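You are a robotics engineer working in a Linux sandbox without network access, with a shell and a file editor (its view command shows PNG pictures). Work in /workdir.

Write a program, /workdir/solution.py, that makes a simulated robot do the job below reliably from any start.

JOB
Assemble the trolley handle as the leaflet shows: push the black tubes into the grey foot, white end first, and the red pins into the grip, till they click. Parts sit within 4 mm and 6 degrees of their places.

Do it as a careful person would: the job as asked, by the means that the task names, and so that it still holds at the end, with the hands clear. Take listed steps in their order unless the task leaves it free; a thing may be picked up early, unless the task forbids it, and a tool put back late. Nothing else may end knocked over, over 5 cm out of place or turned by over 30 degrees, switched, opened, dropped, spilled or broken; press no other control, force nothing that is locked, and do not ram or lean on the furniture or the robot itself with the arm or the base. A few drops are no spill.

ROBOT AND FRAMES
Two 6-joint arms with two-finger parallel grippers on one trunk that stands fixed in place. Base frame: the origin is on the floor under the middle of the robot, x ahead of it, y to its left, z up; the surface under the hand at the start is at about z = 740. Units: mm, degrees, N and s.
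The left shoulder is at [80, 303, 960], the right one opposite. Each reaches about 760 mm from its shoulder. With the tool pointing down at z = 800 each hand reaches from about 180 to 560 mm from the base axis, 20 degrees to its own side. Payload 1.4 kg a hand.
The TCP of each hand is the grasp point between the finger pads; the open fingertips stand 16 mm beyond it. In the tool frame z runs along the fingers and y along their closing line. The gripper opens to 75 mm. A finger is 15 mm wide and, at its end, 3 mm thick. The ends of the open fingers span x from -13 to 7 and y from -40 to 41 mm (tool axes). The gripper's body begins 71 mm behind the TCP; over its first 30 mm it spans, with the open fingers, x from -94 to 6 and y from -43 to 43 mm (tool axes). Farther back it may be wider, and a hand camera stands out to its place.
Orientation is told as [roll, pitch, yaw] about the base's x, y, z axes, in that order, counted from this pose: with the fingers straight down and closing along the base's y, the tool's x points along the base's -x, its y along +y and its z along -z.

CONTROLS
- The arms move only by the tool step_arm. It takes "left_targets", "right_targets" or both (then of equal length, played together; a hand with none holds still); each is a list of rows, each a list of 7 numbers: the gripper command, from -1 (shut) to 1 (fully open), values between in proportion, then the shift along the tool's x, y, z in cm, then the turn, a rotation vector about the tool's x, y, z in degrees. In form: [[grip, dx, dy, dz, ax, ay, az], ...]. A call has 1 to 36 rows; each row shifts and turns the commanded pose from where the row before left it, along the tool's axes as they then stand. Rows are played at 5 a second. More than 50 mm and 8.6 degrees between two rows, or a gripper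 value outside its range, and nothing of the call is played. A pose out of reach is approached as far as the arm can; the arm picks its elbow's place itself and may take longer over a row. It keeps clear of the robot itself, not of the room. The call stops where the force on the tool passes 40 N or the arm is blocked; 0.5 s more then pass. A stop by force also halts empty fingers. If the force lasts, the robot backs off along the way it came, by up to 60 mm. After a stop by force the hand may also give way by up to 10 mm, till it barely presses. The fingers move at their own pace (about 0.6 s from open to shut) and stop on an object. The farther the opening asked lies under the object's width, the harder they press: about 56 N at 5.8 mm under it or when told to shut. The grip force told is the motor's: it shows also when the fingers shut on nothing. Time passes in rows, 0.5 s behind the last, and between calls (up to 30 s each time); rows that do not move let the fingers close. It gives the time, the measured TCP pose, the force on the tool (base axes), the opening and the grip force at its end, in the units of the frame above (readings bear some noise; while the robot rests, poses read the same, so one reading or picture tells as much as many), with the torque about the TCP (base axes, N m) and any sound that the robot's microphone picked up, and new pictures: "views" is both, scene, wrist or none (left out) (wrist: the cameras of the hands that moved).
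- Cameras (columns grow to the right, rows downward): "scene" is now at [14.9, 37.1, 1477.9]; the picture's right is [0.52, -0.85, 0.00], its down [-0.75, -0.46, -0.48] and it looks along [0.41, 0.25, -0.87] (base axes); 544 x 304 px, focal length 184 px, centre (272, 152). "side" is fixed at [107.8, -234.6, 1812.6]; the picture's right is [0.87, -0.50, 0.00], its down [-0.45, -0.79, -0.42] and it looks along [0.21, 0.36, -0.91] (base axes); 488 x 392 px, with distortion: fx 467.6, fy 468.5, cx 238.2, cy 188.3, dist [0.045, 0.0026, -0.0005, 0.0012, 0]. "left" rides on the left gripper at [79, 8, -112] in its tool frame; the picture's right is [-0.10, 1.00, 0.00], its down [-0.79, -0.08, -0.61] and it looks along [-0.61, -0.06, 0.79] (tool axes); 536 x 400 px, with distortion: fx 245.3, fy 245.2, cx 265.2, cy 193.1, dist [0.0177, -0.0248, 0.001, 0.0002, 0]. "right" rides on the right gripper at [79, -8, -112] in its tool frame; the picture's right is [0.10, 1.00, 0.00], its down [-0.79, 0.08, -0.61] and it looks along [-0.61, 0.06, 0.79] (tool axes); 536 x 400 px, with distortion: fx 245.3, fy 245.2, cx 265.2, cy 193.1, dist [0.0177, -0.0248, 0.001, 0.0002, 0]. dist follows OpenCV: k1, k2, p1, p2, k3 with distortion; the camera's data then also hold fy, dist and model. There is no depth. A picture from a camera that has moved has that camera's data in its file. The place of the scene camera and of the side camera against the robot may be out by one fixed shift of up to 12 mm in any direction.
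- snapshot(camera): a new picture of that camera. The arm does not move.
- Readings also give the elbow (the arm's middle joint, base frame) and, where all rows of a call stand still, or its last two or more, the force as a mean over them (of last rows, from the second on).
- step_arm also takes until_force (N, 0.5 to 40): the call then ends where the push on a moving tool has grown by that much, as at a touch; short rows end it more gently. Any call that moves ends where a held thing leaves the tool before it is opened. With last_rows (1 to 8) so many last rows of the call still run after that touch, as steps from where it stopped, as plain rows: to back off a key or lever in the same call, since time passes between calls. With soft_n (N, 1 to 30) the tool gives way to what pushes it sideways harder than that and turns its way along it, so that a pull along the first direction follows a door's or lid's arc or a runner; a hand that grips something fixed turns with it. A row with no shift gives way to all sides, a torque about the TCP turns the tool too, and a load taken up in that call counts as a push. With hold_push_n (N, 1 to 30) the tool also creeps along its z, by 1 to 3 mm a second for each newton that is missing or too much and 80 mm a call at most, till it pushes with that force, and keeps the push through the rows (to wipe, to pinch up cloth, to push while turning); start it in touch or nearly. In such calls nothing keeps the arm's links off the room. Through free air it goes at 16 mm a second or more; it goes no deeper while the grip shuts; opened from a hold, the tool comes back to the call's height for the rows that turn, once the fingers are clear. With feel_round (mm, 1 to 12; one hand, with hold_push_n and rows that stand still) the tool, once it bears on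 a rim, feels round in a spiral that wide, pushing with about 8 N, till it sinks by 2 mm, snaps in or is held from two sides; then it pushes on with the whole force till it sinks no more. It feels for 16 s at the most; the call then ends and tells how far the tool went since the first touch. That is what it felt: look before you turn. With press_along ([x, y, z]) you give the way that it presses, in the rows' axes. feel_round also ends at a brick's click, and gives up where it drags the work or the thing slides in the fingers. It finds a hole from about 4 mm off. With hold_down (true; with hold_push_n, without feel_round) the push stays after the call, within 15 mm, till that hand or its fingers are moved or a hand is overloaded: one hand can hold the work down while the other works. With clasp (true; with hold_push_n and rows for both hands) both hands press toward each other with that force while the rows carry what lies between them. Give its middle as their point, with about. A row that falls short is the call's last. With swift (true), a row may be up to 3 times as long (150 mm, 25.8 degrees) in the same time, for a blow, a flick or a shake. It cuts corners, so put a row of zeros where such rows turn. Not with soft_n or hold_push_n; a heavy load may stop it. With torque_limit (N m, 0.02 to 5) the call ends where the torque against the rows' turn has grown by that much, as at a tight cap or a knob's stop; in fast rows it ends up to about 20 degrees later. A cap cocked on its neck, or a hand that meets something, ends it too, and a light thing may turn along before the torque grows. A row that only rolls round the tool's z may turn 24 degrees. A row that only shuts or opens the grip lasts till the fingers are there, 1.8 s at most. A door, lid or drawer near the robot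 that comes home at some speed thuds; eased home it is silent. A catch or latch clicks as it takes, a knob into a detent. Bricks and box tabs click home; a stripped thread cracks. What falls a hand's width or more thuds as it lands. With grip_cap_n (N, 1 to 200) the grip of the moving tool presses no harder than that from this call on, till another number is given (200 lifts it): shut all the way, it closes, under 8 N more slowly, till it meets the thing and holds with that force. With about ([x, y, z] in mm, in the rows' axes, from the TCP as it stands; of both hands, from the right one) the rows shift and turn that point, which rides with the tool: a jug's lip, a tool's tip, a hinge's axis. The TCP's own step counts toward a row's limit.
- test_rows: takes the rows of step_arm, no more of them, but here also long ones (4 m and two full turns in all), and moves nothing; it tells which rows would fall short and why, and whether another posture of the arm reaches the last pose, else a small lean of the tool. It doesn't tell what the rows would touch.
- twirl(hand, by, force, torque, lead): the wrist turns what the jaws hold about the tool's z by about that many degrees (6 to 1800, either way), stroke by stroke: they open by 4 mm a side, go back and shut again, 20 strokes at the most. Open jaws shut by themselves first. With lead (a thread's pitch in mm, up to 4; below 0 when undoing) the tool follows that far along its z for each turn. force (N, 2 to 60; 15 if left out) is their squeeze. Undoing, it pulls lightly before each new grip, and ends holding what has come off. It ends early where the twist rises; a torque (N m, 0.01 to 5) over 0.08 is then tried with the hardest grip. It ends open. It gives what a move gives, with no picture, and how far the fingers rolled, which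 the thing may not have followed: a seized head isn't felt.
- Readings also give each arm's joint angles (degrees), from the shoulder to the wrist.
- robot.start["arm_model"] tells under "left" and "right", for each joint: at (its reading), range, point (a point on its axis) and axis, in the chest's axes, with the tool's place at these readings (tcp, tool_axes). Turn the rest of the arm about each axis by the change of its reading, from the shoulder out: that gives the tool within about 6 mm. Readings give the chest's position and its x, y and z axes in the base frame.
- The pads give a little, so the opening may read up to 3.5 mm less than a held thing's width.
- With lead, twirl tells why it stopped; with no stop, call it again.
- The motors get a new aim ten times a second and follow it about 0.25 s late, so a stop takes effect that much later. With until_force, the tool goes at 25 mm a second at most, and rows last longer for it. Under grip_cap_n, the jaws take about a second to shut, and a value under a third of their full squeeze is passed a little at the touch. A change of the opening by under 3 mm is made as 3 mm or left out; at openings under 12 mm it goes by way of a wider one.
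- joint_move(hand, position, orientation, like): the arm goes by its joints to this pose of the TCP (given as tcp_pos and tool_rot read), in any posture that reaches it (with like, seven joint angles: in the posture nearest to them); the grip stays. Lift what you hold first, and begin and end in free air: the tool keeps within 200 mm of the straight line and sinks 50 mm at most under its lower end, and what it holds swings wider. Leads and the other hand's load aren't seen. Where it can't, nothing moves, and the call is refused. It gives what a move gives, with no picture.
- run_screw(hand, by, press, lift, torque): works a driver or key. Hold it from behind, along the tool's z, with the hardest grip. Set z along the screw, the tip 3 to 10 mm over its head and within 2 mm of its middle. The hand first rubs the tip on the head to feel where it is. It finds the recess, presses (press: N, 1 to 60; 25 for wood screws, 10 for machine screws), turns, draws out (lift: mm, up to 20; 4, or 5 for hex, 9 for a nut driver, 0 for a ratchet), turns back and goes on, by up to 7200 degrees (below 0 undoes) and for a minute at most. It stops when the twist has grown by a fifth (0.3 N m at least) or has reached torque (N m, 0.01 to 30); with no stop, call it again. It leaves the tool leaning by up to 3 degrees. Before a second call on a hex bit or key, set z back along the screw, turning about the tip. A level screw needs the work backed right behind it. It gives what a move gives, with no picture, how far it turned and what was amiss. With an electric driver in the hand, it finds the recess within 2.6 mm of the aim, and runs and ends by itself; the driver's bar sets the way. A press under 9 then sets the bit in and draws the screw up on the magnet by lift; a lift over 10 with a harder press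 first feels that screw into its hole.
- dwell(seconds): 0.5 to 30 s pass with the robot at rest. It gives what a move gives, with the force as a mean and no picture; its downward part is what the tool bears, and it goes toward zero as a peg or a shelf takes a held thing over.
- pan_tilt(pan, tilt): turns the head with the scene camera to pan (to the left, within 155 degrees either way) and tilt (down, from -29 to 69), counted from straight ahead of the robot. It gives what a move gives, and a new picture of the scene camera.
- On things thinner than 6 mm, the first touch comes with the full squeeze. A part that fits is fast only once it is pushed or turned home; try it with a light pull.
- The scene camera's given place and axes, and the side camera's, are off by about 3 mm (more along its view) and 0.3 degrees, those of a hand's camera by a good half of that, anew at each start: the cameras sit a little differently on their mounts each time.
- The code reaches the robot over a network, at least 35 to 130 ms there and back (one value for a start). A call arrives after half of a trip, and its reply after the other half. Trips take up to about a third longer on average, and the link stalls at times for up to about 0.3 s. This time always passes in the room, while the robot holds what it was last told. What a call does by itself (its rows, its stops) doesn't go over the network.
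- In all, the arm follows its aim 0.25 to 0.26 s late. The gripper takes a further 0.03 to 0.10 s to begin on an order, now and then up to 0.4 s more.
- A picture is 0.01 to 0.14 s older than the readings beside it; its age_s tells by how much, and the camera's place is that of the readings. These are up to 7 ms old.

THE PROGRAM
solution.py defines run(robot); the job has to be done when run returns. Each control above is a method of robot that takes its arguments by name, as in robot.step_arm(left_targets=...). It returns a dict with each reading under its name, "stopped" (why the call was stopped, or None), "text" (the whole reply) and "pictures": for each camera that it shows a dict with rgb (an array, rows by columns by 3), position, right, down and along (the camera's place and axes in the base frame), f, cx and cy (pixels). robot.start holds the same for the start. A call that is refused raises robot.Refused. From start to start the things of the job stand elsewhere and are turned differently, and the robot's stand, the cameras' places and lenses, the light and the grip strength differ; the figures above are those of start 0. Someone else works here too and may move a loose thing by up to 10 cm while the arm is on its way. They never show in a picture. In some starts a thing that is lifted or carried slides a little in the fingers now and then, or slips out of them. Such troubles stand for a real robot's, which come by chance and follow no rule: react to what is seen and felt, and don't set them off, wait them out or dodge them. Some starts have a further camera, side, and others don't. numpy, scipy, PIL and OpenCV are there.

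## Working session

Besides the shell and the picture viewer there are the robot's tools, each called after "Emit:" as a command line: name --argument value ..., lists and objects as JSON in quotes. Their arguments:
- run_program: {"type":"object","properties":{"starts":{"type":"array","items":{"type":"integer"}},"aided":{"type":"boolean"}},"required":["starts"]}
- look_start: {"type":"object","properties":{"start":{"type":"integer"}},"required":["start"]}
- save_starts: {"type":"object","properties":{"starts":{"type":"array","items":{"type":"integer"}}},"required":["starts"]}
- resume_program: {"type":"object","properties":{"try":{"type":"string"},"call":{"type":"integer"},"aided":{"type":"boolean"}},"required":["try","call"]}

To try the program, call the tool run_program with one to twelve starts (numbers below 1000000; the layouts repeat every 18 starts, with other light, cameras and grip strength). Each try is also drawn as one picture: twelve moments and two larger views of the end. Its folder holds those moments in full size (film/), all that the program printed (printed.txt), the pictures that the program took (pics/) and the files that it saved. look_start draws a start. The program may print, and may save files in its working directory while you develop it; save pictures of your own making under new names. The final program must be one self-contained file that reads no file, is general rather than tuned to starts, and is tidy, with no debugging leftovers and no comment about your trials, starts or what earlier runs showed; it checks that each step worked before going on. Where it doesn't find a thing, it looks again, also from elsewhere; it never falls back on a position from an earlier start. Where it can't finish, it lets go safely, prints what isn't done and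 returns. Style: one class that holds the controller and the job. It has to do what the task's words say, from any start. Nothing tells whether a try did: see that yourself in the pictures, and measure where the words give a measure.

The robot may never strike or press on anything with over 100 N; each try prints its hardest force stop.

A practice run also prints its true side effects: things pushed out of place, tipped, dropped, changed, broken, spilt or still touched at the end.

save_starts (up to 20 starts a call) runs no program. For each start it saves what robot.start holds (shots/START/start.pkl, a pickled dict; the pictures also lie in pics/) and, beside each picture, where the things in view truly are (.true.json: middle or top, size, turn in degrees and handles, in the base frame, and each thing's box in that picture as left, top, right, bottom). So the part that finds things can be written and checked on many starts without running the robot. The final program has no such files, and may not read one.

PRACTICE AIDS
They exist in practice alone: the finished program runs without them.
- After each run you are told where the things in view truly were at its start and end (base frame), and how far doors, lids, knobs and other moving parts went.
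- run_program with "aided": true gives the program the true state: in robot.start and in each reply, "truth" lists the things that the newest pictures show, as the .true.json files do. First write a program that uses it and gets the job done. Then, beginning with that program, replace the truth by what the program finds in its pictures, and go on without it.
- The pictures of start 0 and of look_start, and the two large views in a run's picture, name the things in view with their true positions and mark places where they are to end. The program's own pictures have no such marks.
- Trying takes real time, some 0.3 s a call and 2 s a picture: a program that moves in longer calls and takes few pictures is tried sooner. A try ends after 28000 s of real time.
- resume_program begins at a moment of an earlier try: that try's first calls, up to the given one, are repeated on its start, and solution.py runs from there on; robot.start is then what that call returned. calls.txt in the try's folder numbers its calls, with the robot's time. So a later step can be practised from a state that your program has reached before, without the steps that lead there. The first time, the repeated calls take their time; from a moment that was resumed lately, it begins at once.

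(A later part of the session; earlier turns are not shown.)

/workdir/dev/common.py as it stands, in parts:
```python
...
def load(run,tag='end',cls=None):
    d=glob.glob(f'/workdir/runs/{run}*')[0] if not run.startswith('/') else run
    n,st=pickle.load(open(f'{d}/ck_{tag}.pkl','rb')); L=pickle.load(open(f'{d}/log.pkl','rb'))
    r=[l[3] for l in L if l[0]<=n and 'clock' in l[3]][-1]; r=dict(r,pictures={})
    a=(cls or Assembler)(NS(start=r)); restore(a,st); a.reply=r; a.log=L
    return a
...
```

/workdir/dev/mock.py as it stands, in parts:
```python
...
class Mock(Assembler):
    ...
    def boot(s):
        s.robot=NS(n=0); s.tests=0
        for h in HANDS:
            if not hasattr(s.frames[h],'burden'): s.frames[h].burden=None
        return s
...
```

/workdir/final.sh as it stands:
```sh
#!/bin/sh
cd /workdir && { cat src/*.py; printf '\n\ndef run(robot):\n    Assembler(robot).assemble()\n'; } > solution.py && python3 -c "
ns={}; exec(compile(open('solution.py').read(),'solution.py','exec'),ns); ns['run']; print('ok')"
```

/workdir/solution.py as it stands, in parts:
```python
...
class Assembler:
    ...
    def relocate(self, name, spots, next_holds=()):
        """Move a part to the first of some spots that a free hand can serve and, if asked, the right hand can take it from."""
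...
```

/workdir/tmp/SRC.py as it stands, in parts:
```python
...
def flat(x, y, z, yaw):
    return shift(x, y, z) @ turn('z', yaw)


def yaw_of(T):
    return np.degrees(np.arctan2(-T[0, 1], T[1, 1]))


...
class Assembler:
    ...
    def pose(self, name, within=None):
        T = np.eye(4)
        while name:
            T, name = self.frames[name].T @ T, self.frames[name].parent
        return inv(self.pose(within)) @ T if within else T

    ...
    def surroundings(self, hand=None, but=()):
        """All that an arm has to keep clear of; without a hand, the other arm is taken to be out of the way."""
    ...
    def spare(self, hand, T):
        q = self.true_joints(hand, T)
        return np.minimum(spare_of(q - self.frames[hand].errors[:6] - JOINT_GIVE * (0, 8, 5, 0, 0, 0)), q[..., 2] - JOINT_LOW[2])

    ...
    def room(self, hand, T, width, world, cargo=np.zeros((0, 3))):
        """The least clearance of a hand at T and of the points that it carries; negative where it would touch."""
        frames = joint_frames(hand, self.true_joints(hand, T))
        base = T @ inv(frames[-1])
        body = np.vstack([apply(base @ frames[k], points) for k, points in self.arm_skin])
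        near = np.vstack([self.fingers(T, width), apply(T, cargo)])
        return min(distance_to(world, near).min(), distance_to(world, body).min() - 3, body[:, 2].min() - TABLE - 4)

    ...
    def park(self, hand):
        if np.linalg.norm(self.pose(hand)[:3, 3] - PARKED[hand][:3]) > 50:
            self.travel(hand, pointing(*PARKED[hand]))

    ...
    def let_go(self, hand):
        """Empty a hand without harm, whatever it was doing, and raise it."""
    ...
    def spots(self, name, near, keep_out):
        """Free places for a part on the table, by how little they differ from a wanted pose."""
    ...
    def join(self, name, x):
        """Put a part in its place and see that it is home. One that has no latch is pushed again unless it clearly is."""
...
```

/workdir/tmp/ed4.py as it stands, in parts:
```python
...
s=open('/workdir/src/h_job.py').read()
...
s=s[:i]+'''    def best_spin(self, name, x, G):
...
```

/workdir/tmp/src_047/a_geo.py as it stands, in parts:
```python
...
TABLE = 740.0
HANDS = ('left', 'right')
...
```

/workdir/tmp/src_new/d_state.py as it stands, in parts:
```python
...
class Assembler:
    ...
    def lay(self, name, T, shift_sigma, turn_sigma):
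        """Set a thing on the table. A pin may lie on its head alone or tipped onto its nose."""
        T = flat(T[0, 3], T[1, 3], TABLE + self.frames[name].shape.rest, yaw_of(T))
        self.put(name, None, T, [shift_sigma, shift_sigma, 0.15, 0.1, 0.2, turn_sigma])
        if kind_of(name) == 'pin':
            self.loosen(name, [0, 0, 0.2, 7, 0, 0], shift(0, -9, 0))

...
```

```bash
cd /workdir && echo pin ok $(grep -c ' ok ' tmp/st_pin.txt); tail -10 tmp/st_pin.txt | cut -c1-160; grep -n "PLACES = " -A 12 src/*.py; grep -n "LEANS\|^TOPS" src/*.py | head; cat > tmp/t16.py <<'E'
exec(open('/workdir/dev/mock.py').read())
_print=lambda *a:None
w=lambda *a: sys.stdout.write(' '.join(map(str,a))+'\n')
for run,name,p in (('start125','pin 1',(565,-239,54)),('start53','pin 2',(546,-432,-103)),('start180','pin 1',(555,136,45))):
    d=[d for d in sorted(glob.glob('/workdir/runs/04[23]_'+run))][-1]
    a=load(d,'6pin',Mock).boot(); a.failed_grasps=[]
    for h in HANDS: a.let_go(h); a.park(h)
    a.lay(name,flat(p[0],p[1],TABLE,p[2]),0.5,0.5)
    now=a.pose(name); world=a.surroundings(None,[name])
    w(run,'foot',a.pose('foot')[:2,3].round(),round(yaw_of(a.pose('foot'))),'pin',now[:3,3].round())
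    w(' fixtures',[(s.min(0).round().tolist(),s.max(0).round().tolist()) for s in a.fixtures if np.linalg.norm(s.mean(0)[:2]-now[:2,3])<220])
    holds=a.holds(name)
    for hand in HANDS:
        rows=[]
        for h in holds:
            P=now@np.array([h.at,h.near,h.over]); sp=a.spare(hand,P).min()
            if sp>2: rows.append((round(sp),round(min(a.room(hand,Q,h.width+8,world) for Q in P),1)))
        w(' ',hand,len(holds),'holds; reachable',rows)
    w('  spots',len(a.spots(name,flat(p[0],p[1],0,-70),[])))
E
timeout 300 python3 tmp/t16.py
```

```text
pin ok 76
70 start183 pin 1 at [ 501. -170.] 167 ok moves 1 tests 7 1s 
71 start192 pin 1 at [ 278. -410.] 8 ok moves 1 tests 22 2s 
72 start193 pin 2 at [ 498. -180.] 26 ok moves 1 tests 7 2s 
73 start189 pin 1 at [ 320. -216.] 175 ok moves 0 tests 7 1s 
74 start23 pin 2 at [414. 138.] 61 ok moves 1 tests 8 2s 
75 start183 pin 1 at [597. 304.] -175 ok moves 1 tests 8 2s 
76 start181 pin 1 at [614. 144.] 80 FAIL moves 0 tests 0 1s Trouble: cannot get the pin 1 into the right hand | Trouble: cannot get the pin 1 into the right han
77 start125 pin 1 at [ 229. -125.] 105 ok moves 1 tests 24 3s 
78 start186 pin 1 at [350.  46.] -43 ok moves 0 tests 5 1s 
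79 start143 pin 1 at [ 228. -341.] -8 ok moves 1 tests 24 2s 
src/d_state.py:25:PLACES = dict(foot=[(x, 2.85, 0, 34.3) for x in (0, -15, 15, -30, 30)] + [(x, 0, 0, 40) for x in (-SOCKET, SOCKET)],
src/d_state.py-26-              bezel=[(x, -2.25, 0, 25.5) for x in (0, -15, 15, -30, 30)] + [(x, 0, 0, 30) for x in (-SOCKET, SOCKET)],
src/d_state.py-27-              grip=[(0, -25.6, 0, 32.8)] + [(x, 10, 90, 30.8) for x in (-SOCKET, SOCKET)],
src/d_state.py-28-              outer=[(0, y, 90, 26) for y in range(-90, 91, 30)],
src/d_state.py-29-              inner=[(0, y, 90, 21) for y in range(-120, 121, 30)],
src/d_state.py-30-              pin=[(0, -10.75, 90, 15), (0, 0, 0, 31)])
src/d_state.py-31-
src/d_state.py-32-# How far the hand may lean over a tube's flank to keep clear of the trunk, and how a pin lies once it has tipped onto its nose.
src/d_state.py-33-LEANS = dict(outer=(0, 8, -8, 16, -16, 22, -22), inner=(0, 8, -8, 15, -15))
src/d_state.py-34-TIPPED = shift(0, -6, -7.5) @ turn('x', -13.7) @ shift(0, 6, 7.5)
src/d_state.py-35-
src/d_state.py-36-# Where a part has a flat top to put the fingertips on.
src/d_state.py-37-TOPS = dict.fromkeys(('foot', 'bezel', 'grip'), [(-SOCKET, 0), (SOCKET, 0)])
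src/d_state.py:33:LEANS = dict(outer=(0, 8, -8, 16, -16, 22, -22), inner=(0, 8, -8, 15, -15))
src/d_state.py:37:TOPS = dict.fromkeys(('foot', 'bezel', 'grip'), [(-SOCKET, 0), (SOCKET, 0)])
src/d_state.py:38:TOPS.update(outer=[(0, y) for y in (-95, 0, 95)], inner=[(0, y) for y in (-105, 0, 105)], pin=[])
src/g_plan.py:311:        holds = self.holds(name, leans=LEANS.get(kind_of(name), (0,)) if now[0, 3] < 270 else (0,))
start125 foot [434.  21.] -10 pin [ 565. -239.  748.]
 fixtures [([528.0, -492.0, 740.0], [875.0, -72.0, 1010.0])]
  left 24 holds; reachable []
  right 24 holds; reachable [(32, np.float32(-60.7)), (53, np.float32(-34.2)), (54, np.float32(-14.7)), (5, np.float32(-15.6)), (33, np.float32(-28.4)), (52, np.float32(-41.9)), (49, np.float32(-45.4))]
  spots 11970
start53 foot [423.   5.] -10 pin [ 546. -432.  748.]
 fixtures []
  left 24 holds; reachable []
  right 24 holds; reachable [(6, np.float32(-63.1)), (42, np.float32(-50.7)), (68, np.float32(-35.2)), (56, np.float32(-23.8)), (19, np.float32(-65.5)), (20, np.float32(-81.3)), (20, np.float32(-63.9)), (18, np.float32(-63.4)), (15, np.float32(-43.2)), (19, np.float32(-83.4)), (17, np.float32(-74.6)), (11, np.float32(-41.1)), (6, np.float32(-13.2)), (14, np.float32(-84.2)), (13, np.float32(-76.7)), (5, np.float32(-24.7))]
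  spots 8498
start180 foot [421. 259.] 5 pin [555. 136. 748.]
 fixtures [([615.0, -118.0, 740.0], [875.0, 405.0, 1010.0])]
  left 24 holds; reachable [(8, np.float32(-40.2)), (48, np.float32(-21.0)), (60, np.float32(-6.9)), (5, np.float32(-32.4)), (7, np.float32(-32.6)), (10, np.float32(-10.0)), (25, np.float32(-13.4)), (12, np.float32(-7.3)), (34, np.float32(0.7))]
  right 24 holds; reachable []
  spots 9174
```

```bash
cd /workdir && ./final.sh && python3 dev/lint.py && md5sum solution.py
```

```text
ok
attrs never read set()
2084 lines; >140: 0 >150: 0
0e4b17d74e2b5c5dbf62cf15ebdb0d69  solution.py
```

Emit:
run_program --starts '[212,213,214,215,216,217,218,219,220,221,222,223]'

```text
start 212: the program ran to its end; ended at 1227 s after 747 calls; force stops 0; side effects: none; picture: runs/048_start212/film.png
truly, at the start (base frame, mm): handle foot middle [520.0, 373.0, 753.0], turned -30.0 degrees; guide bezel middle [594.0, 512.0, 753.0], turned 17.0 degrees; inner tube middle [291.0, -79.0, 747.0], turned 8.0 degrees; inner tube middle [417.0, 75.0, 747.0], turned -18.0 degrees; hand grip middle [602.0, -192.0, 753.0], turned -165.0 degrees; outer tube middle [280.0, 290.0, 749.0], turned -1.0 degrees; outer tube middle [354.0, 354.0, 749.0], turned -7.0 degrees; lock pin middle [397.0, -339.0, 748.0], turned 176.0 degrees; lock pin middle [526.0, 3.0, 748.0], turned -109.0 degrees; pin block middle [328.0, -265.0, 750.0], turned -90.0 degrees
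truly, at the end (base frame, mm): handle foot middle [425.0, 322.0, 753.0], turned -3.0 degrees; guide bezel middle [413.0, 105.0, 753.0], turned -3.0 degrees; inner tube middle [353.0, 189.0, 753.0], turned -3.0 degrees; inner tube middle [482.0, 181.0, 753.0], turned -3.0 degrees; hand grip middle [409.0, 39.0, 753.0], turned -93.0 degrees; outer tube middle [354.0, 219.0, 753.0], turned -3.0 degrees; outer tube middle [484.0, 212.0, 753.0], turned -3.0 degrees; lock pin middle [345.0, 68.0, 760.0], turned -41.0 degrees; lock pin middle [475.0, 61.0, 759.0], turned -71.0 degrees; pin block middle [328.0, -265.0, 750.0], turned -90.0 degrees
Trouble: the bezel is not home
The handle is assembled.

start 213: the program ran to its end; ended at 1300 s after 871 calls; force stops 0; side effects: none; picture: runs/048_start213/film.png
truly, at the start (base frame, mm): handle foot middle [428.0, 387.0, 753.0], turned -32.0 degrees; guide bezel middle [426.0, 530.0, 753.0], turned 2.0 degrees; inner tube middle [256.0, 17.0, 747.0], turned -5.0 degrees; inner tube middle [313.0, -43.0, 747.0], turned -1.0 degrees; hand grip middle [416.0, 110.0, 753.0], turned 21.0 degrees; outer tube middle [253.0, 312.0, 749.0], turned -3.0 degrees; outer tube middle [306.0, 340.0, 749.0], turned 3.0 degrees; lock pin middle [362.0, -189.0, 748.0], turned -67.0 degrees; lock pin middle [418.0, -309.0, 748.0], turned 136.0 degrees; pin block middle [278.0, -265.0, 750.0], turned -90.0 degrees; leaflet middle [673.0, 33.0, 873.0], turned -77.0 degrees
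truly, at the end (base frame, mm): handle foot middle [401.0, 334.0, 753.0], turned 2.0 degrees; guide bezel middle [409.0, 116.0, 753.0], turned 2.0 degrees; inner tube middle [341.0, 195.0, 753.0], turned 2.0 degrees; inner tube middle [471.0, 200.0, 753.0], turned 2.0 degrees; hand grip middle [411.0, 52.0, 753.0], turned -88.0 degrees; outer tube middle [340.0, 225.0, 753.0], turned 2.0 degrees; outer tube middle [470.0, 230.0, 753.0], turned 2.0 degrees; lock pin middle [476.0, 80.0, 759.0], turned -27.0 degrees; lock pin middle [346.0, 75.0, 760.0], turned -45.0 degrees; pin block middle [278.0, -265.0, 750.0], turned -90.0 degrees
The handle is assembled.

start 214: the program ran to its end; ended at 1222 s after 770 calls; force stops 0; side effects: none; picture: runs/048_start214/film.png
truly, at the start (base frame, mm): handle foot middle [507.0, 241.0, 753.0], turned -3.0 degrees; guide bezel middle [445.0, 373.0, 753.0], turned 6.0 degrees; inner tube middle [286.0, -189.0, 747.0], turned 7.0 degrees; inner tube middle [347.0, -222.0, 747.0], turned 3.0 degrees; hand grip middle [490.0, -270.0, 753.0], turned 89.0 degrees; outer tube middle [288.0, 226.0, 749.0], turned -13.0 degrees; outer tube middle [391.0, 78.0, 749.0], turned -13.0 degrees; lock pin middle [687.0, -375.0, 748.0], turned 64.0 degrees; lock pin middle [271.0, -487.0, 748.0], turned -128.0 degrees; pin block middle [328.0, -415.0, 750.0], turned -90.0 degrees; leaflet middle [751.0, 72.0, 873.0], turned -99.0 degrees
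truly, at the end (base frame, mm): handle foot middle [444.0, 213.0, 753.0], turned 5.0 degrees; guide bezel middle [462.0, -5.0, 753.0], turned 5.0 degrees; inner tube middle [390.0, 71.0, 753.0], turned 4.0 degrees; inner tube middle [520.0, 81.0, 753.0], turned 5.0 degrees; hand grip middle [467.0, -69.0, 753.0], turned -86.0 degrees; outer tube middle [388.0, 101.0, 753.0], turned 5.0 degrees; outer tube middle [517.0, 111.0, 753.0], turned 5.0 degrees; lock pin middle [530.0, -38.0, 759.0], turned 144.0 degrees; lock pin middle [400.0, -49.0, 760.0], turned -44.0 degrees; pin block middle [328.0, -415.0, 750.0], turned -90.0 degrees
Trouble: stopped in row 7 (right hand): the held thing left the tool; the commanded pose is now the measured one
Trouble: no way to stand the pin 2 in its hole
The handle is assembled.

start 215: the program ran to its end; ended at 1290 s after 829 calls; force stops 0; side effects: handle measure was pushed out of place; picture: runs/048_start215/film.png
truly, at the start (base frame, mm): handle foot middle [687.0, 54.0, 753.0], turned -26.0 degrees; guide bezel middle [781.0, 163.0, 753.0], turned -68.0 degrees; inner tube middle [247.0, -85.0, 747.0], turned -38.0 degrees; inner tube middle [332.0, -188.0, 747.0], turned -59.0 degrees; hand grip middle [278.0, -545.0, 753.0], turned -36.0 degrees; outer tube middle [513.0, 173.0, 749.0], turned -51.0 degrees; outer tube middle [602.0, 176.0, 749.0], turned -45.0 degrees; lock pin middle [538.0, -194.0, 748.0], turned 140.0 degrees; lock pin middle [416.0, -220.0, 748.0], turned -164.0 degrees
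truly, at the end (base frame, mm): handle foot middle [428.0, 20.0, 753.0], turned -12.0 degrees; guide bezel middle [384.0, -195.0, 753.0], turned -12.0 degrees; inner tube middle [336.0, -102.0, 753.0], turned -11.0 degrees; inner tube middle [464.0, -128.0, 753.0], turned -11.0 degrees; hand grip middle [372.0, -258.0, 753.0], turned -102.0 degrees; outer tube middle [342.0, -72.0, 753.0], turned -12.0 degrees; outer tube middle [470.0, -98.0, 753.0], turned -12.0 degrees; lock pin middle [440.0, -246.0, 759.0], turned -88.0 degrees; lock pin middle [313.0, -220.0, 760.0], turned -80.0 degrees; tape measure middle [418.0, -762.0, 773.0], turned -175.0 degrees; pin block middle [115.0, -278.0, 750.0], turned -135.0 degrees
The handle is assembled.

start 216: the program ran to its end; ended at 1136 s after 665 calls; force stops 1, the hardest at 40 N; side effects: none; picture: runs/048_start216/film.png
truly, at the start (base frame, mm): handle foot middle [447.0, 342.0, 753.0], turned -30.0 degrees; guide bezel middle [420.0, 470.0, 753.0], turned -15.0 degrees; inner tube middle [224.0, -28.0, 747.0], turned 4.0 degrees; inner tube middle [300.0, -51.0, 747.0], turned -4.0 degrees; hand grip middle [427.0, 50.0, 753.0], turned 79.0 degrees; outer tube middle [232.0, 252.0, 749.0], turned -1.0 degrees; outer tube middle [289.0, 264.0, 749.0], turned 4.0 degrees; lock pin middle [417.0, -194.0, 748.0], turned -60.0 degrees; lock pin middle [506.0, -32.0, 748.0], turned -4.0 degrees; pin block middle [278.0, -315.0, 750.0], turned -90.0 degrees
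truly, at the end (base frame, mm): handle foot middle [446.0, 256.0, 753.0], turned -1.0 degrees; guide bezel middle [444.0, 38.0, 753.0], turned -1.0 degrees; inner tube middle [510.0, 118.0, 753.0], turned -1.0 degrees; inner tube middle [380.0, 119.0, 753.0], turned -1.0 degrees; hand grip middle [443.0, -27.0, 753.0], turned -91.0 degrees; outer tube middle [510.0, 148.0, 753.0], turned -1.0 degrees; outer tube middle [380.0, 149.0, 753.0], turned -1.0 degrees; lock pin middle [379.0, -1.0, 760.0], turned -117.0 degrees; lock pin middle [509.0, -3.0, 759.0], turned -70.0 degrees; pin block middle [278.0, -315.0, 750.0], turned -90.0 degrees
Trouble: the foot has moved
Trouble: stopped in row 6 (right hand): the force on the tool passed its limit at 40 N (the readings are from after the stop); the commanded pose is now the measured one
The handle is assembled.

start 217: the program ran to its end; ended at 1220 s after 814 calls; force stops 0; side effects: none; picture: runs/048_start217/film.png
truly, at the start (base frame, mm): handle foot middle [491.0, 398.0, 753.0], turned -16.0 degrees; guide bezel middle [458.0, 533.0, 753.0], turned -6.0 degrees; inner tube middle [297.0, -14.0, 747.0], turned 9.0 degrees; inner tube middle [354.0, -50.0, 747.0], turned 0.0 degrees; hand grip middle [476.0, 44.0, 753.0], turned -93.0 degrees; outer tube middle [288.0, 354.0, 749.0], turned 8.0 degrees; outer tube middle [354.0, 338.0, 749.0], turned 3.0 degrees; lock pin middle [531.0, -208.0, 748.0], turned -173.0 degrees; lock pin middle [412.0, -120.0, 748.0], turned 177.0 degrees; pin block middle [328.0, -265.0, 750.0], turned -90.0 degrees
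truly, at the end (base frame, mm): handle foot middle [446.0, 317.0, 753.0], turned -8.0 degrees; guide bezel middle [416.0, 98.0, 753.0], turned -8.0 degrees; inner tube middle [492.0, 172.0, 753.0], turned -8.0 degrees; inner tube middle [363.0, 188.0, 753.0], turned -8.0 degrees; hand grip middle [408.0, 36.0, 753.0], turned -97.0 degrees; outer tube middle [367.0, 219.0, 753.0], turned -8.0 degrees; outer tube middle [496.0, 202.0, 753.0], turned -8.0 degrees; lock pin middle [476.0, 53.0, 767.0], turned -40.0 degrees; lock pin middle [443.0, -298.0, 748.0], turned 142.0 degrees; pin block middle [328.0, -265.0, 750.0], turned -90.0 degrees
Trouble: the pin 2 is not where it was
Trouble: the pin 2 is not where it was
Trouble: the pin 2 is not where it was
Trouble: the pin 2 is not where it was
Trouble: the pin 2 is not where it was
Trouble: the pin 2 is not where it was
Trouble: the pin 2 is not where it was
Trouble: the pin 2 is not where it was
Trouble: the pin 2 is not where it was
Trouble: the pin 2 is not where it was
Not done: fitting the pin at 65 mm, fitting the pin at -65 mm, checking the handle.

start 218: the program ran to its end; ended at 1258 s after 730 calls; force stops 0; side effects: none; picture: runs/048_start218/film.png
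truly, at the start (base frame, mm): handle foot middle [543.0, 220.0, 753.0], turned 22.0 degrees; guide bezel middle [651.0, 332.0, 753.0], turned 16.0 degrees; inner tube middle [343.0, -202.0, 747.0], turned 4.0 degrees; inner tube middle [511.0, -90.0, 747.0], turned -2.0 degrees; hand grip middle [594.0, -425.0, 753.0], turned 122.0 degrees; outer tube middle [320.0, 194.0, 749.0], turned -2.0 degrees; outer tube middle [409.0, 244.0, 749.0], turned 2.0 degrees; lock pin middle [571.0, -194.0, 748.0], turned -114.0 degrees; lock pin middle [452.0, -325.0, 748.0], turned 159.0 degrees; pin block middle [378.0, -415.0, 750.0], turned -90.0 degrees
truly, at the end (base frame, mm): handle foot middle [462.0, 231.0, 753.0], turned -5.0 degrees; guide bezel middle [443.0, 14.0, 753.0], turned -5.0 degrees; inner tube middle [385.0, 100.0, 753.0], turned -5.0 degrees; inner tube middle [515.0, 89.0, 753.0], turned -5.0 degrees; hand grip middle [438.0, -50.0, 753.0], turned -95.0 degrees; outer tube middle [388.0, 130.0, 753.0], turned -5.0 degrees; outer tube middle [518.0, 119.0, 753.0], turned -5.0 degrees; lock pin middle [505.0, -31.0, 759.0], turned -76.0 degrees; lock pin middle [375.0, -19.0, 759.0], turned 118.0 degrees; pin block middle [378.0, -415.0, 750.0], turned -90.0 degrees
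Trouble: the inner 1 has moved
The handle is assembled.

start 219: the program ran to its end; ended at 1142 s after 689 calls; force stops 0; side effects: none; picture: runs/048_start219/film.png
truly, at the start (base frame, mm): handle foot middle [507.0, 272.0, 753.0], turned 3.0 degrees; guide bezel middle [515.0, 407.0, 753.0], turned -31.0 degrees; inner tube middle [300.0, -167.0, 747.0], turned 6.0 degrees; inner tube middle [480.0, -142.0, 747.0], turned -14.0 degrees; hand grip middle [687.0, -431.0, 753.0], turned 56.0 degrees; outer tube middle [280.0, 231.0, 749.0], turned -6.0 degrees; outer tube middle [344.0, 164.0, 749.0], turned -2.0 degrees; lock pin middle [481.0, -322.0, 748.0], turned -113.0 degrees; lock pin middle [613.0, -303.0, 748.0], turned 116.0 degrees; pin block middle [328.0, -365.0, 750.0], turned -90.0 degrees
truly, at the end (base frame, mm): handle foot middle [493.0, 248.0, 753.0], turned -4.0 degrees; guide bezel middle [478.0, 29.0, 753.0], turned -4.0 degrees; inner tube middle [548.0, 106.0, 753.0], turned -4.0 degrees; inner tube middle [419.0, 115.0, 753.0], turned -4.0 degrees; hand grip middle [473.0, -34.0, 753.0], turned -94.0 degrees; outer tube middle [550.0, 136.0, 753.0], turned -4.0 degrees; outer tube middle [420.0, 145.0, 753.0], turned -4.0 degrees; lock pin middle [410.0, -4.0, 761.0], turned -71.0 degrees; lock pin middle [540.0, -14.0, 760.0], turned -28.0 degrees; pin block middle [328.0, -365.0, 750.0], turned -90.0 degrees
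The handle is assembled.

start 220: the program ran to its end; ended at 1320 s after 802 calls; force stops 0; side effects: none; picture: runs/048_start220/film.png
truly, at the start (base frame, mm): handle foot middle [569.0, 263.0, 753.0], turned 0.0 degrees; guide bezel middle [467.0, 373.0, 753.0], turned 35.0 degrees; inner tube middle [311.0, -28.0, 747.0], turned 2.0 degrees; inner tube middle [474.0, -84.0, 747.0], turned -3.0 degrees; hand grip middle [586.0, -345.0, 753.0], turned -2.0 degrees; outer tube middle [323.0, 251.0, 749.0], turned 6.0 degrees; outer tube middle [405.0, 179.0, 749.0], turned -8.0 degrees; lock pin middle [451.0, -367.0, 748.0], turned -13.0 degrees; lock pin middle [599.0, -72.0, 748.0], turned -10.0 degrees; pin block middle [378.0, -315.0, 750.0], turned -90.0 degrees
truly, at the end (base frame, mm): handle foot middle [479.0, 264.0, 753.0], turned -5.0 degrees; guide bezel middle [462.0, 46.0, 753.0], turned -5.0 degrees; inner tube middle [404.0, 132.0, 753.0], turned -5.0 degrees; inner tube middle [533.0, 122.0, 753.0], turned -5.0 degrees; hand grip middle [457.0, -19.0, 753.0], turned -94.0 degrees; outer tube middle [406.0, 162.0, 753.0], turned -5.0 degrees; outer tube middle [535.0, 152.0, 753.0], turned -5.0 degrees; lock pin middle [394.0, 12.0, 760.0], turned 120.0 degrees; lock pin middle [524.0, 2.0, 759.0], turned -120.0 degrees; pin block middle [378.0, -315.0, 750.0], turned -90.0 degrees
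Trouble: stopped in row 6 (left hand): the held thing left the tool; the commanded pose is now the measured one
Trouble: stopped in row 6 (right hand): the held thing left the tool; the commanded pose is now the measured one
The handle is assembled.

start 221: the program ran to its end; ended at 2163 s after 1296 calls; force stops 0; side effects: none; picture: runs/048_start221/film.png
truly, at the start (base frame, mm): handle foot middle [463.0, 338.0, 753.0], turned 18.0 degrees; guide bezel middle [390.0, 505.0, 753.0], turned 17.0 degrees; inner tube middle [242.0, -12.0, 747.0], turned 9.0 degrees; inner tube middle [359.0, -69.0, 747.0], turned 10.0 degrees; hand grip middle [443.0, -338.0, 753.0], turned 66.0 degrees; outer tube middle [242.0, 364.0, 749.0], turned 5.0 degrees; outer tube middle [324.0, 217.0, 749.0], turned -2.0 degrees; lock pin middle [476.0, -121.0, 748.0], turned 160.0 degrees; lock pin middle [377.0, 107.0, 748.0], turned -169.0 degrees; pin block middle [278.0, -265.0, 750.0], turned -90.0 degrees
truly, at the end (base frame, mm): handle foot middle [454.0, 151.0, 753.0], turned 3.0 degrees; guide bezel middle [465.0, -67.0, 753.0], turned 3.0 degrees; inner tube middle [396.0, 10.0, 753.0], turned 3.0 degrees; inner tube middle [526.0, 17.0, 753.0], turned 3.0 degrees; hand grip middle [469.0, -132.0, 753.0], turned -87.0 degrees; outer tube middle [524.0, 47.0, 753.0], turned 3.0 degrees; outer tube middle [394.0, 41.0, 753.0], turned 3.0 degrees; lock pin middle [532.0, -103.0, 759.0], turned -165.0 degrees; lock pin middle [402.0, -110.0, 759.0], turned -131.0 degrees; pin block middle [278.0, -265.0, 750.0], turned -90.0 degrees
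Trouble: the inner 1 has moved
Trouble: the pin 2 does not find its way in
Trouble: the pin 1 does not come into line
Trouble: the pin 1 does not come into line
Trouble: the pin 1 does not come into line
The handle is assembled.

start 222: the program ran to its end; ended at 1196 s after 697 calls; force stops 0; side effects: none; picture: runs/048_start222/film.png
truly, at the start (base frame, mm): handle foot middle [555.0, 182.0, 753.0], turned -3.0 degrees; guide bezel middle [596.0, 364.0, 753.0], turned -12.0 degrees; inner tube middle [344.0, -136.0, 747.0], turned 2.0 degrees; inner tube middle [403.0, -100.0, 747.0], turned -5.0 degrees; hand grip middle [533.0, -121.0, 753.0], turned 138.0 degrees; outer tube middle [331.0, 193.0, 749.0], turned -1.0 degrees; outer tube middle [387.0, 228.0, 749.0], turned 6.0 degrees; lock pin middle [481.0, -277.0, 748.0], turned -103.0 degrees; lock pin middle [341.0, -335.0, 748.0], turned 11.0 degrees; pin block middle [378.0, -415.0, 750.0], turned -90.0 degrees
truly, at the end (base frame, mm): handle foot middle [476.0, 217.0, 753.0], turned 0.0 degrees; guide bezel middle [477.0, -2.0, 753.0], turned 0.0 degrees; inner tube middle [412.0, 80.0, 753.0], turned 0.0 degrees; inner tube middle [542.0, 80.0, 753.0], turned 0.0 degrees; hand grip middle [478.0, -66.0, 753.0], turned -90.0 degrees; outer tube middle [411.0, 110.0, 753.0], turned 0.0 degrees; outer tube middle [541.0, 110.0, 753.0], turned 0.0 degrees; lock pin middle [543.0, -40.0, 759.0], turned -102.0 degrees; lock pin middle [413.0, -40.0, 760.0], turned 114.0 degrees; pin block middle [378.0, -415.0, 750.0], turned -90.0 degrees
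The handle is assembled.

start 223: the program ran to its end; ended at 1422 s after 919 calls; force stops 1, the hardest at 40 N; side effects: none; picture: runs/048_start223/film.png
truly, at the start (base frame, mm): handle foot middle [381.0, 379.0, 753.0], turned 36.0 degrees; guide bezel middle [419.0, 513.0, 753.0], turned -26.0 degrees; inner tube middle [182.0, -19.0, 747.0], turned 10.0 degrees; inner tube middle [250.0, -33.0, 747.0], turned -3.0 degrees; hand grip middle [372.0, 79.0, 753.0], turned -71.0 degrees; outer tube middle [196.0, 387.0, 749.0], turned -1.0 degrees; outer tube middle [252.0, 335.0, 749.0], turned 4.0 degrees; lock pin middle [498.0, -97.0, 748.0], turned 102.0 degrees; lock pin middle [498.0, 63.0, 748.0], turned 4.0 degrees; pin block middle [228.0, -265.0, 750.0], turned -90.0 degrees; leaflet middle [679.0, 178.0, 873.0], turned -90.0 degrees
truly, at the end (base frame, mm): handle foot middle [400.0, 177.0, 753.0], turned 3.0 degrees; guide bezel middle [413.0, -40.0, 753.0], turned 3.0 degrees; inner tube middle [473.0, 44.0, 753.0], turned 4.0 degrees; inner tube middle [344.0, 36.0, 753.0], turned 3.0 degrees; hand grip middle [418.0, -106.0, 753.0], turned -86.0 degrees; outer tube middle [471.0, 74.0, 753.0], turned 3.0 degrees; outer tube middle [341.0, 66.0, 753.0], turned 3.0 degrees; lock pin middle [481.0, -76.0, 759.0], turned -68.0 degrees; lock pin middle [351.0, -84.0, 759.0], turned -90.0 degrees; pin block middle [228.0, -265.0, 750.0], turned -90.0 degrees
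Trouble: stopped in row 8 (right hand): the force on the tool passed its limit at 40 N (the readings are from after the stop); the commanded pose is now the measured one
The handle is assembled.
```

View /workdir/runs/048_start215/film.png

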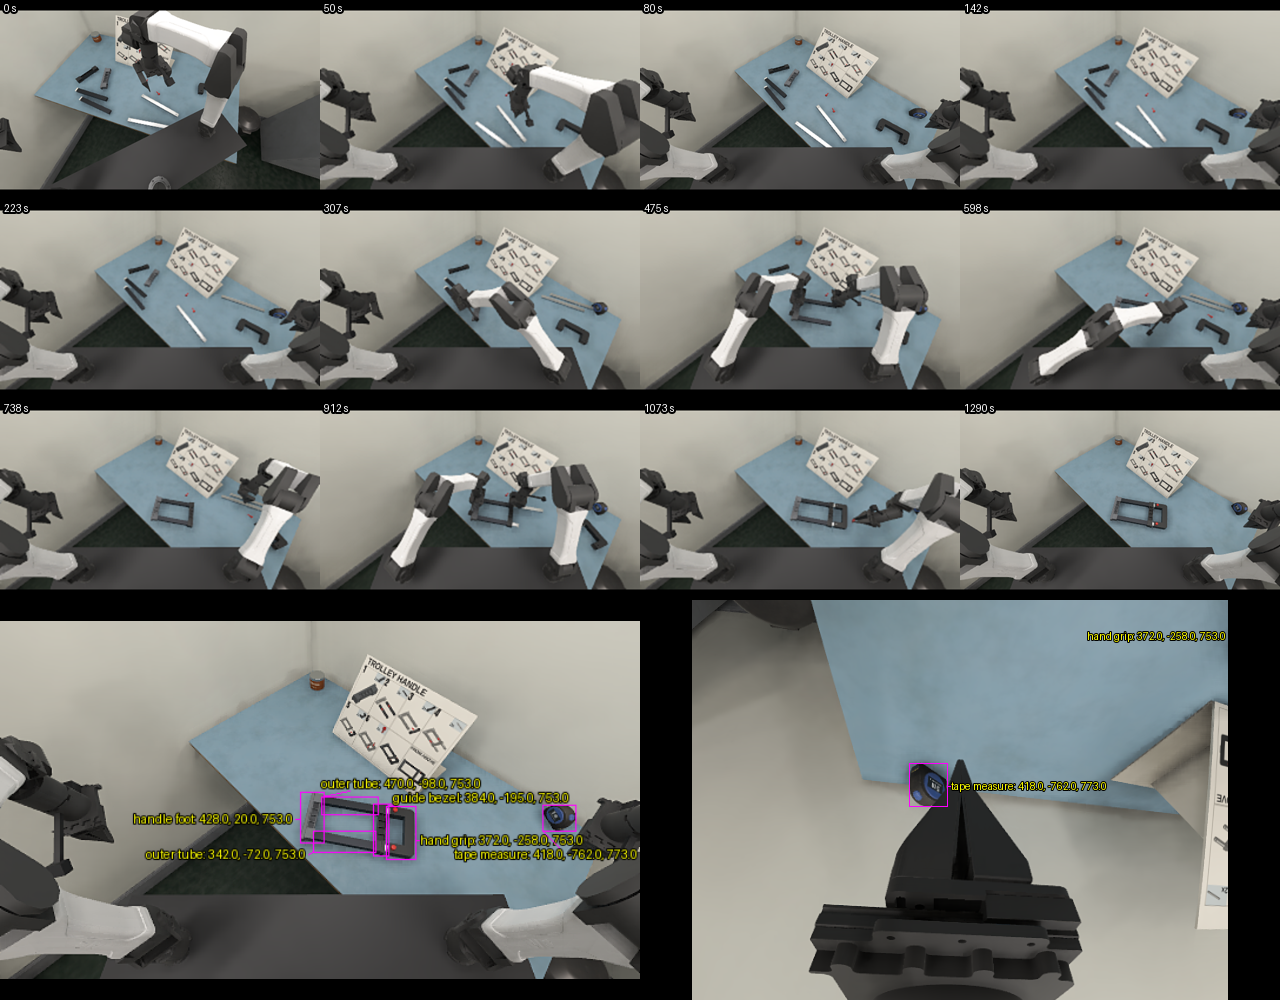

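View /workdir/runs/048_start217/film.png

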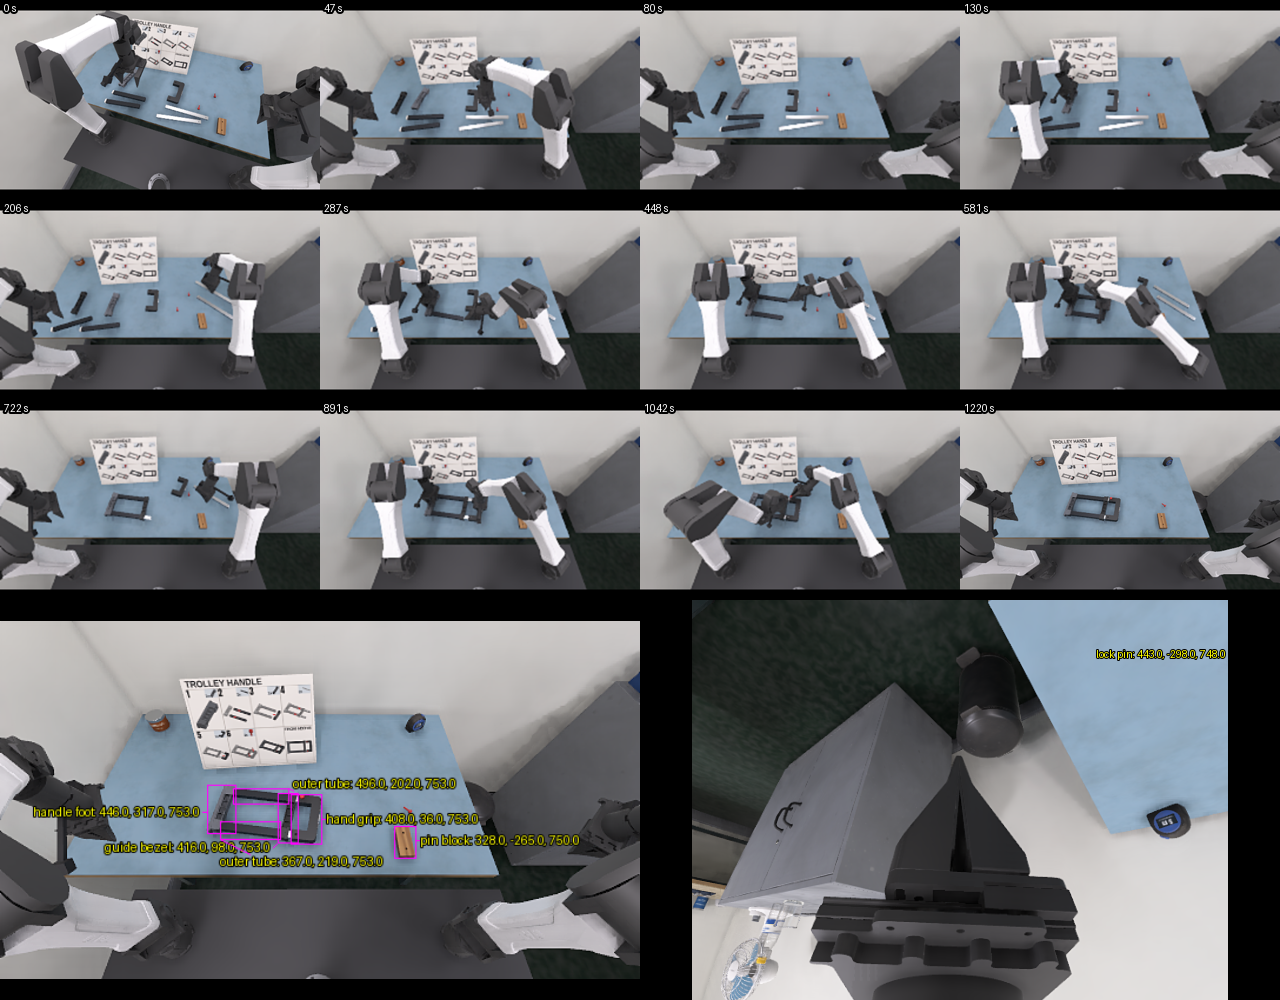

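```bash
cd /workdir && rm -rf tmp/src_048 && cp -r src tmp/src_048
ls runs/048_start215 runs/048_start217; ls runs/048_start215/pics | wc -l; ls runs/048_start215/film; tail -75 runs/048_start217/calls.txt | cut -c1-170
```

```text
runs/048_start215:
calls.txt
film
film.png
pics
printed.txt
solution.py

runs/048_start217:
calls.txt
film
film.png
pics
printed.txt
solution.py
420
00_0s.png
01_50s.png
02_80s.png
03_142s.png
04_223s.png
05_307s.png
06_475s.png
07_598s.png
08_738s.png
09_912s.png
10_1073s.png
11_1290s.png
740 1129.7 s step_arm
741 1130.5 s step_arm
742 1133.0 s step_arm
743 1133.8 s step_arm
744 1134.5 s test_rows
745 1136.5 s step_arm
746 1137.3 s step_arm
747 1139.0 s step_arm
748 1139.1 s test_rows
749 1141.1 s step_arm
750 1141.9 s step_arm
751 1144.4 s step_arm
752 1145.2 s step_arm
753 1145.9 s test_rows
754 1147.9 s step_arm
755 1148.7 s step_arm
756 1150.4 s step_arm
757 1150.5 s test_rows
758 1152.5 s step_arm
759 1153.3 s step_arm
760 1155.8 s step_arm
761 1156.8 s step_arm
762 1157.8 s step_arm
763 1158.6 s step_arm
764 1159.2 s test_rows
765 1161.2 s step_arm
766 1162.0 s step_arm
767 1163.7 s step_arm
768 1163.8 s test_rows
769 1165.8 s step_arm
770 1166.6 s step_arm
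771 1167.2 s test_rows
772 1169.2 s step_arm
773 1170.0 s step_arm
774 1171.7 s step_arm
775 1171.8 s test_rows
776 1173.8 s step_arm
777 1174.6 s step_arm
778 1175.2 s test_rows
779 1177.2 s step_arm
780 1177.9 s step_arm
781 1179.6 s step_arm
782 1179.7 s test_rows
783 1181.7 s step_arm
784 1182.5 s step_arm
785 1183.0 s test_rows
786 1185.0 s step_arm
787 1185.8 s step_arm
788 1187.4 s step_arm
789 1187.5 s test_rows
790 1189.5 s step_arm
791 1190.3 s step_arm
792 1190.8 s test_rows
793 1192.8 s step_arm
794 1193.5 s step_arm
795 1195.2 s step_arm
796 1195.3 s test_rows
797 1197.3 s step_arm
798 1198.0 s step_arm
799 1198.7 s test_rows
800 1200.7 s step_arm
801 1201.5 s step_arm
802 1203.2 s step_arm
803 1203.3 s test_rows
804 1205.3 s step_arm
805 1206.1 s step_arm
806 1206.6 s test_rows
807 1208.6 s step_arm
808 1209.4 s step_arm
809 1211.0 s step_arm
810 1211.1 s test_rows
811 1213.1 s step_arm
812 1213.9 s step_arm
813 1214.5 s test_rows
814 1220.3 s step_arm
```

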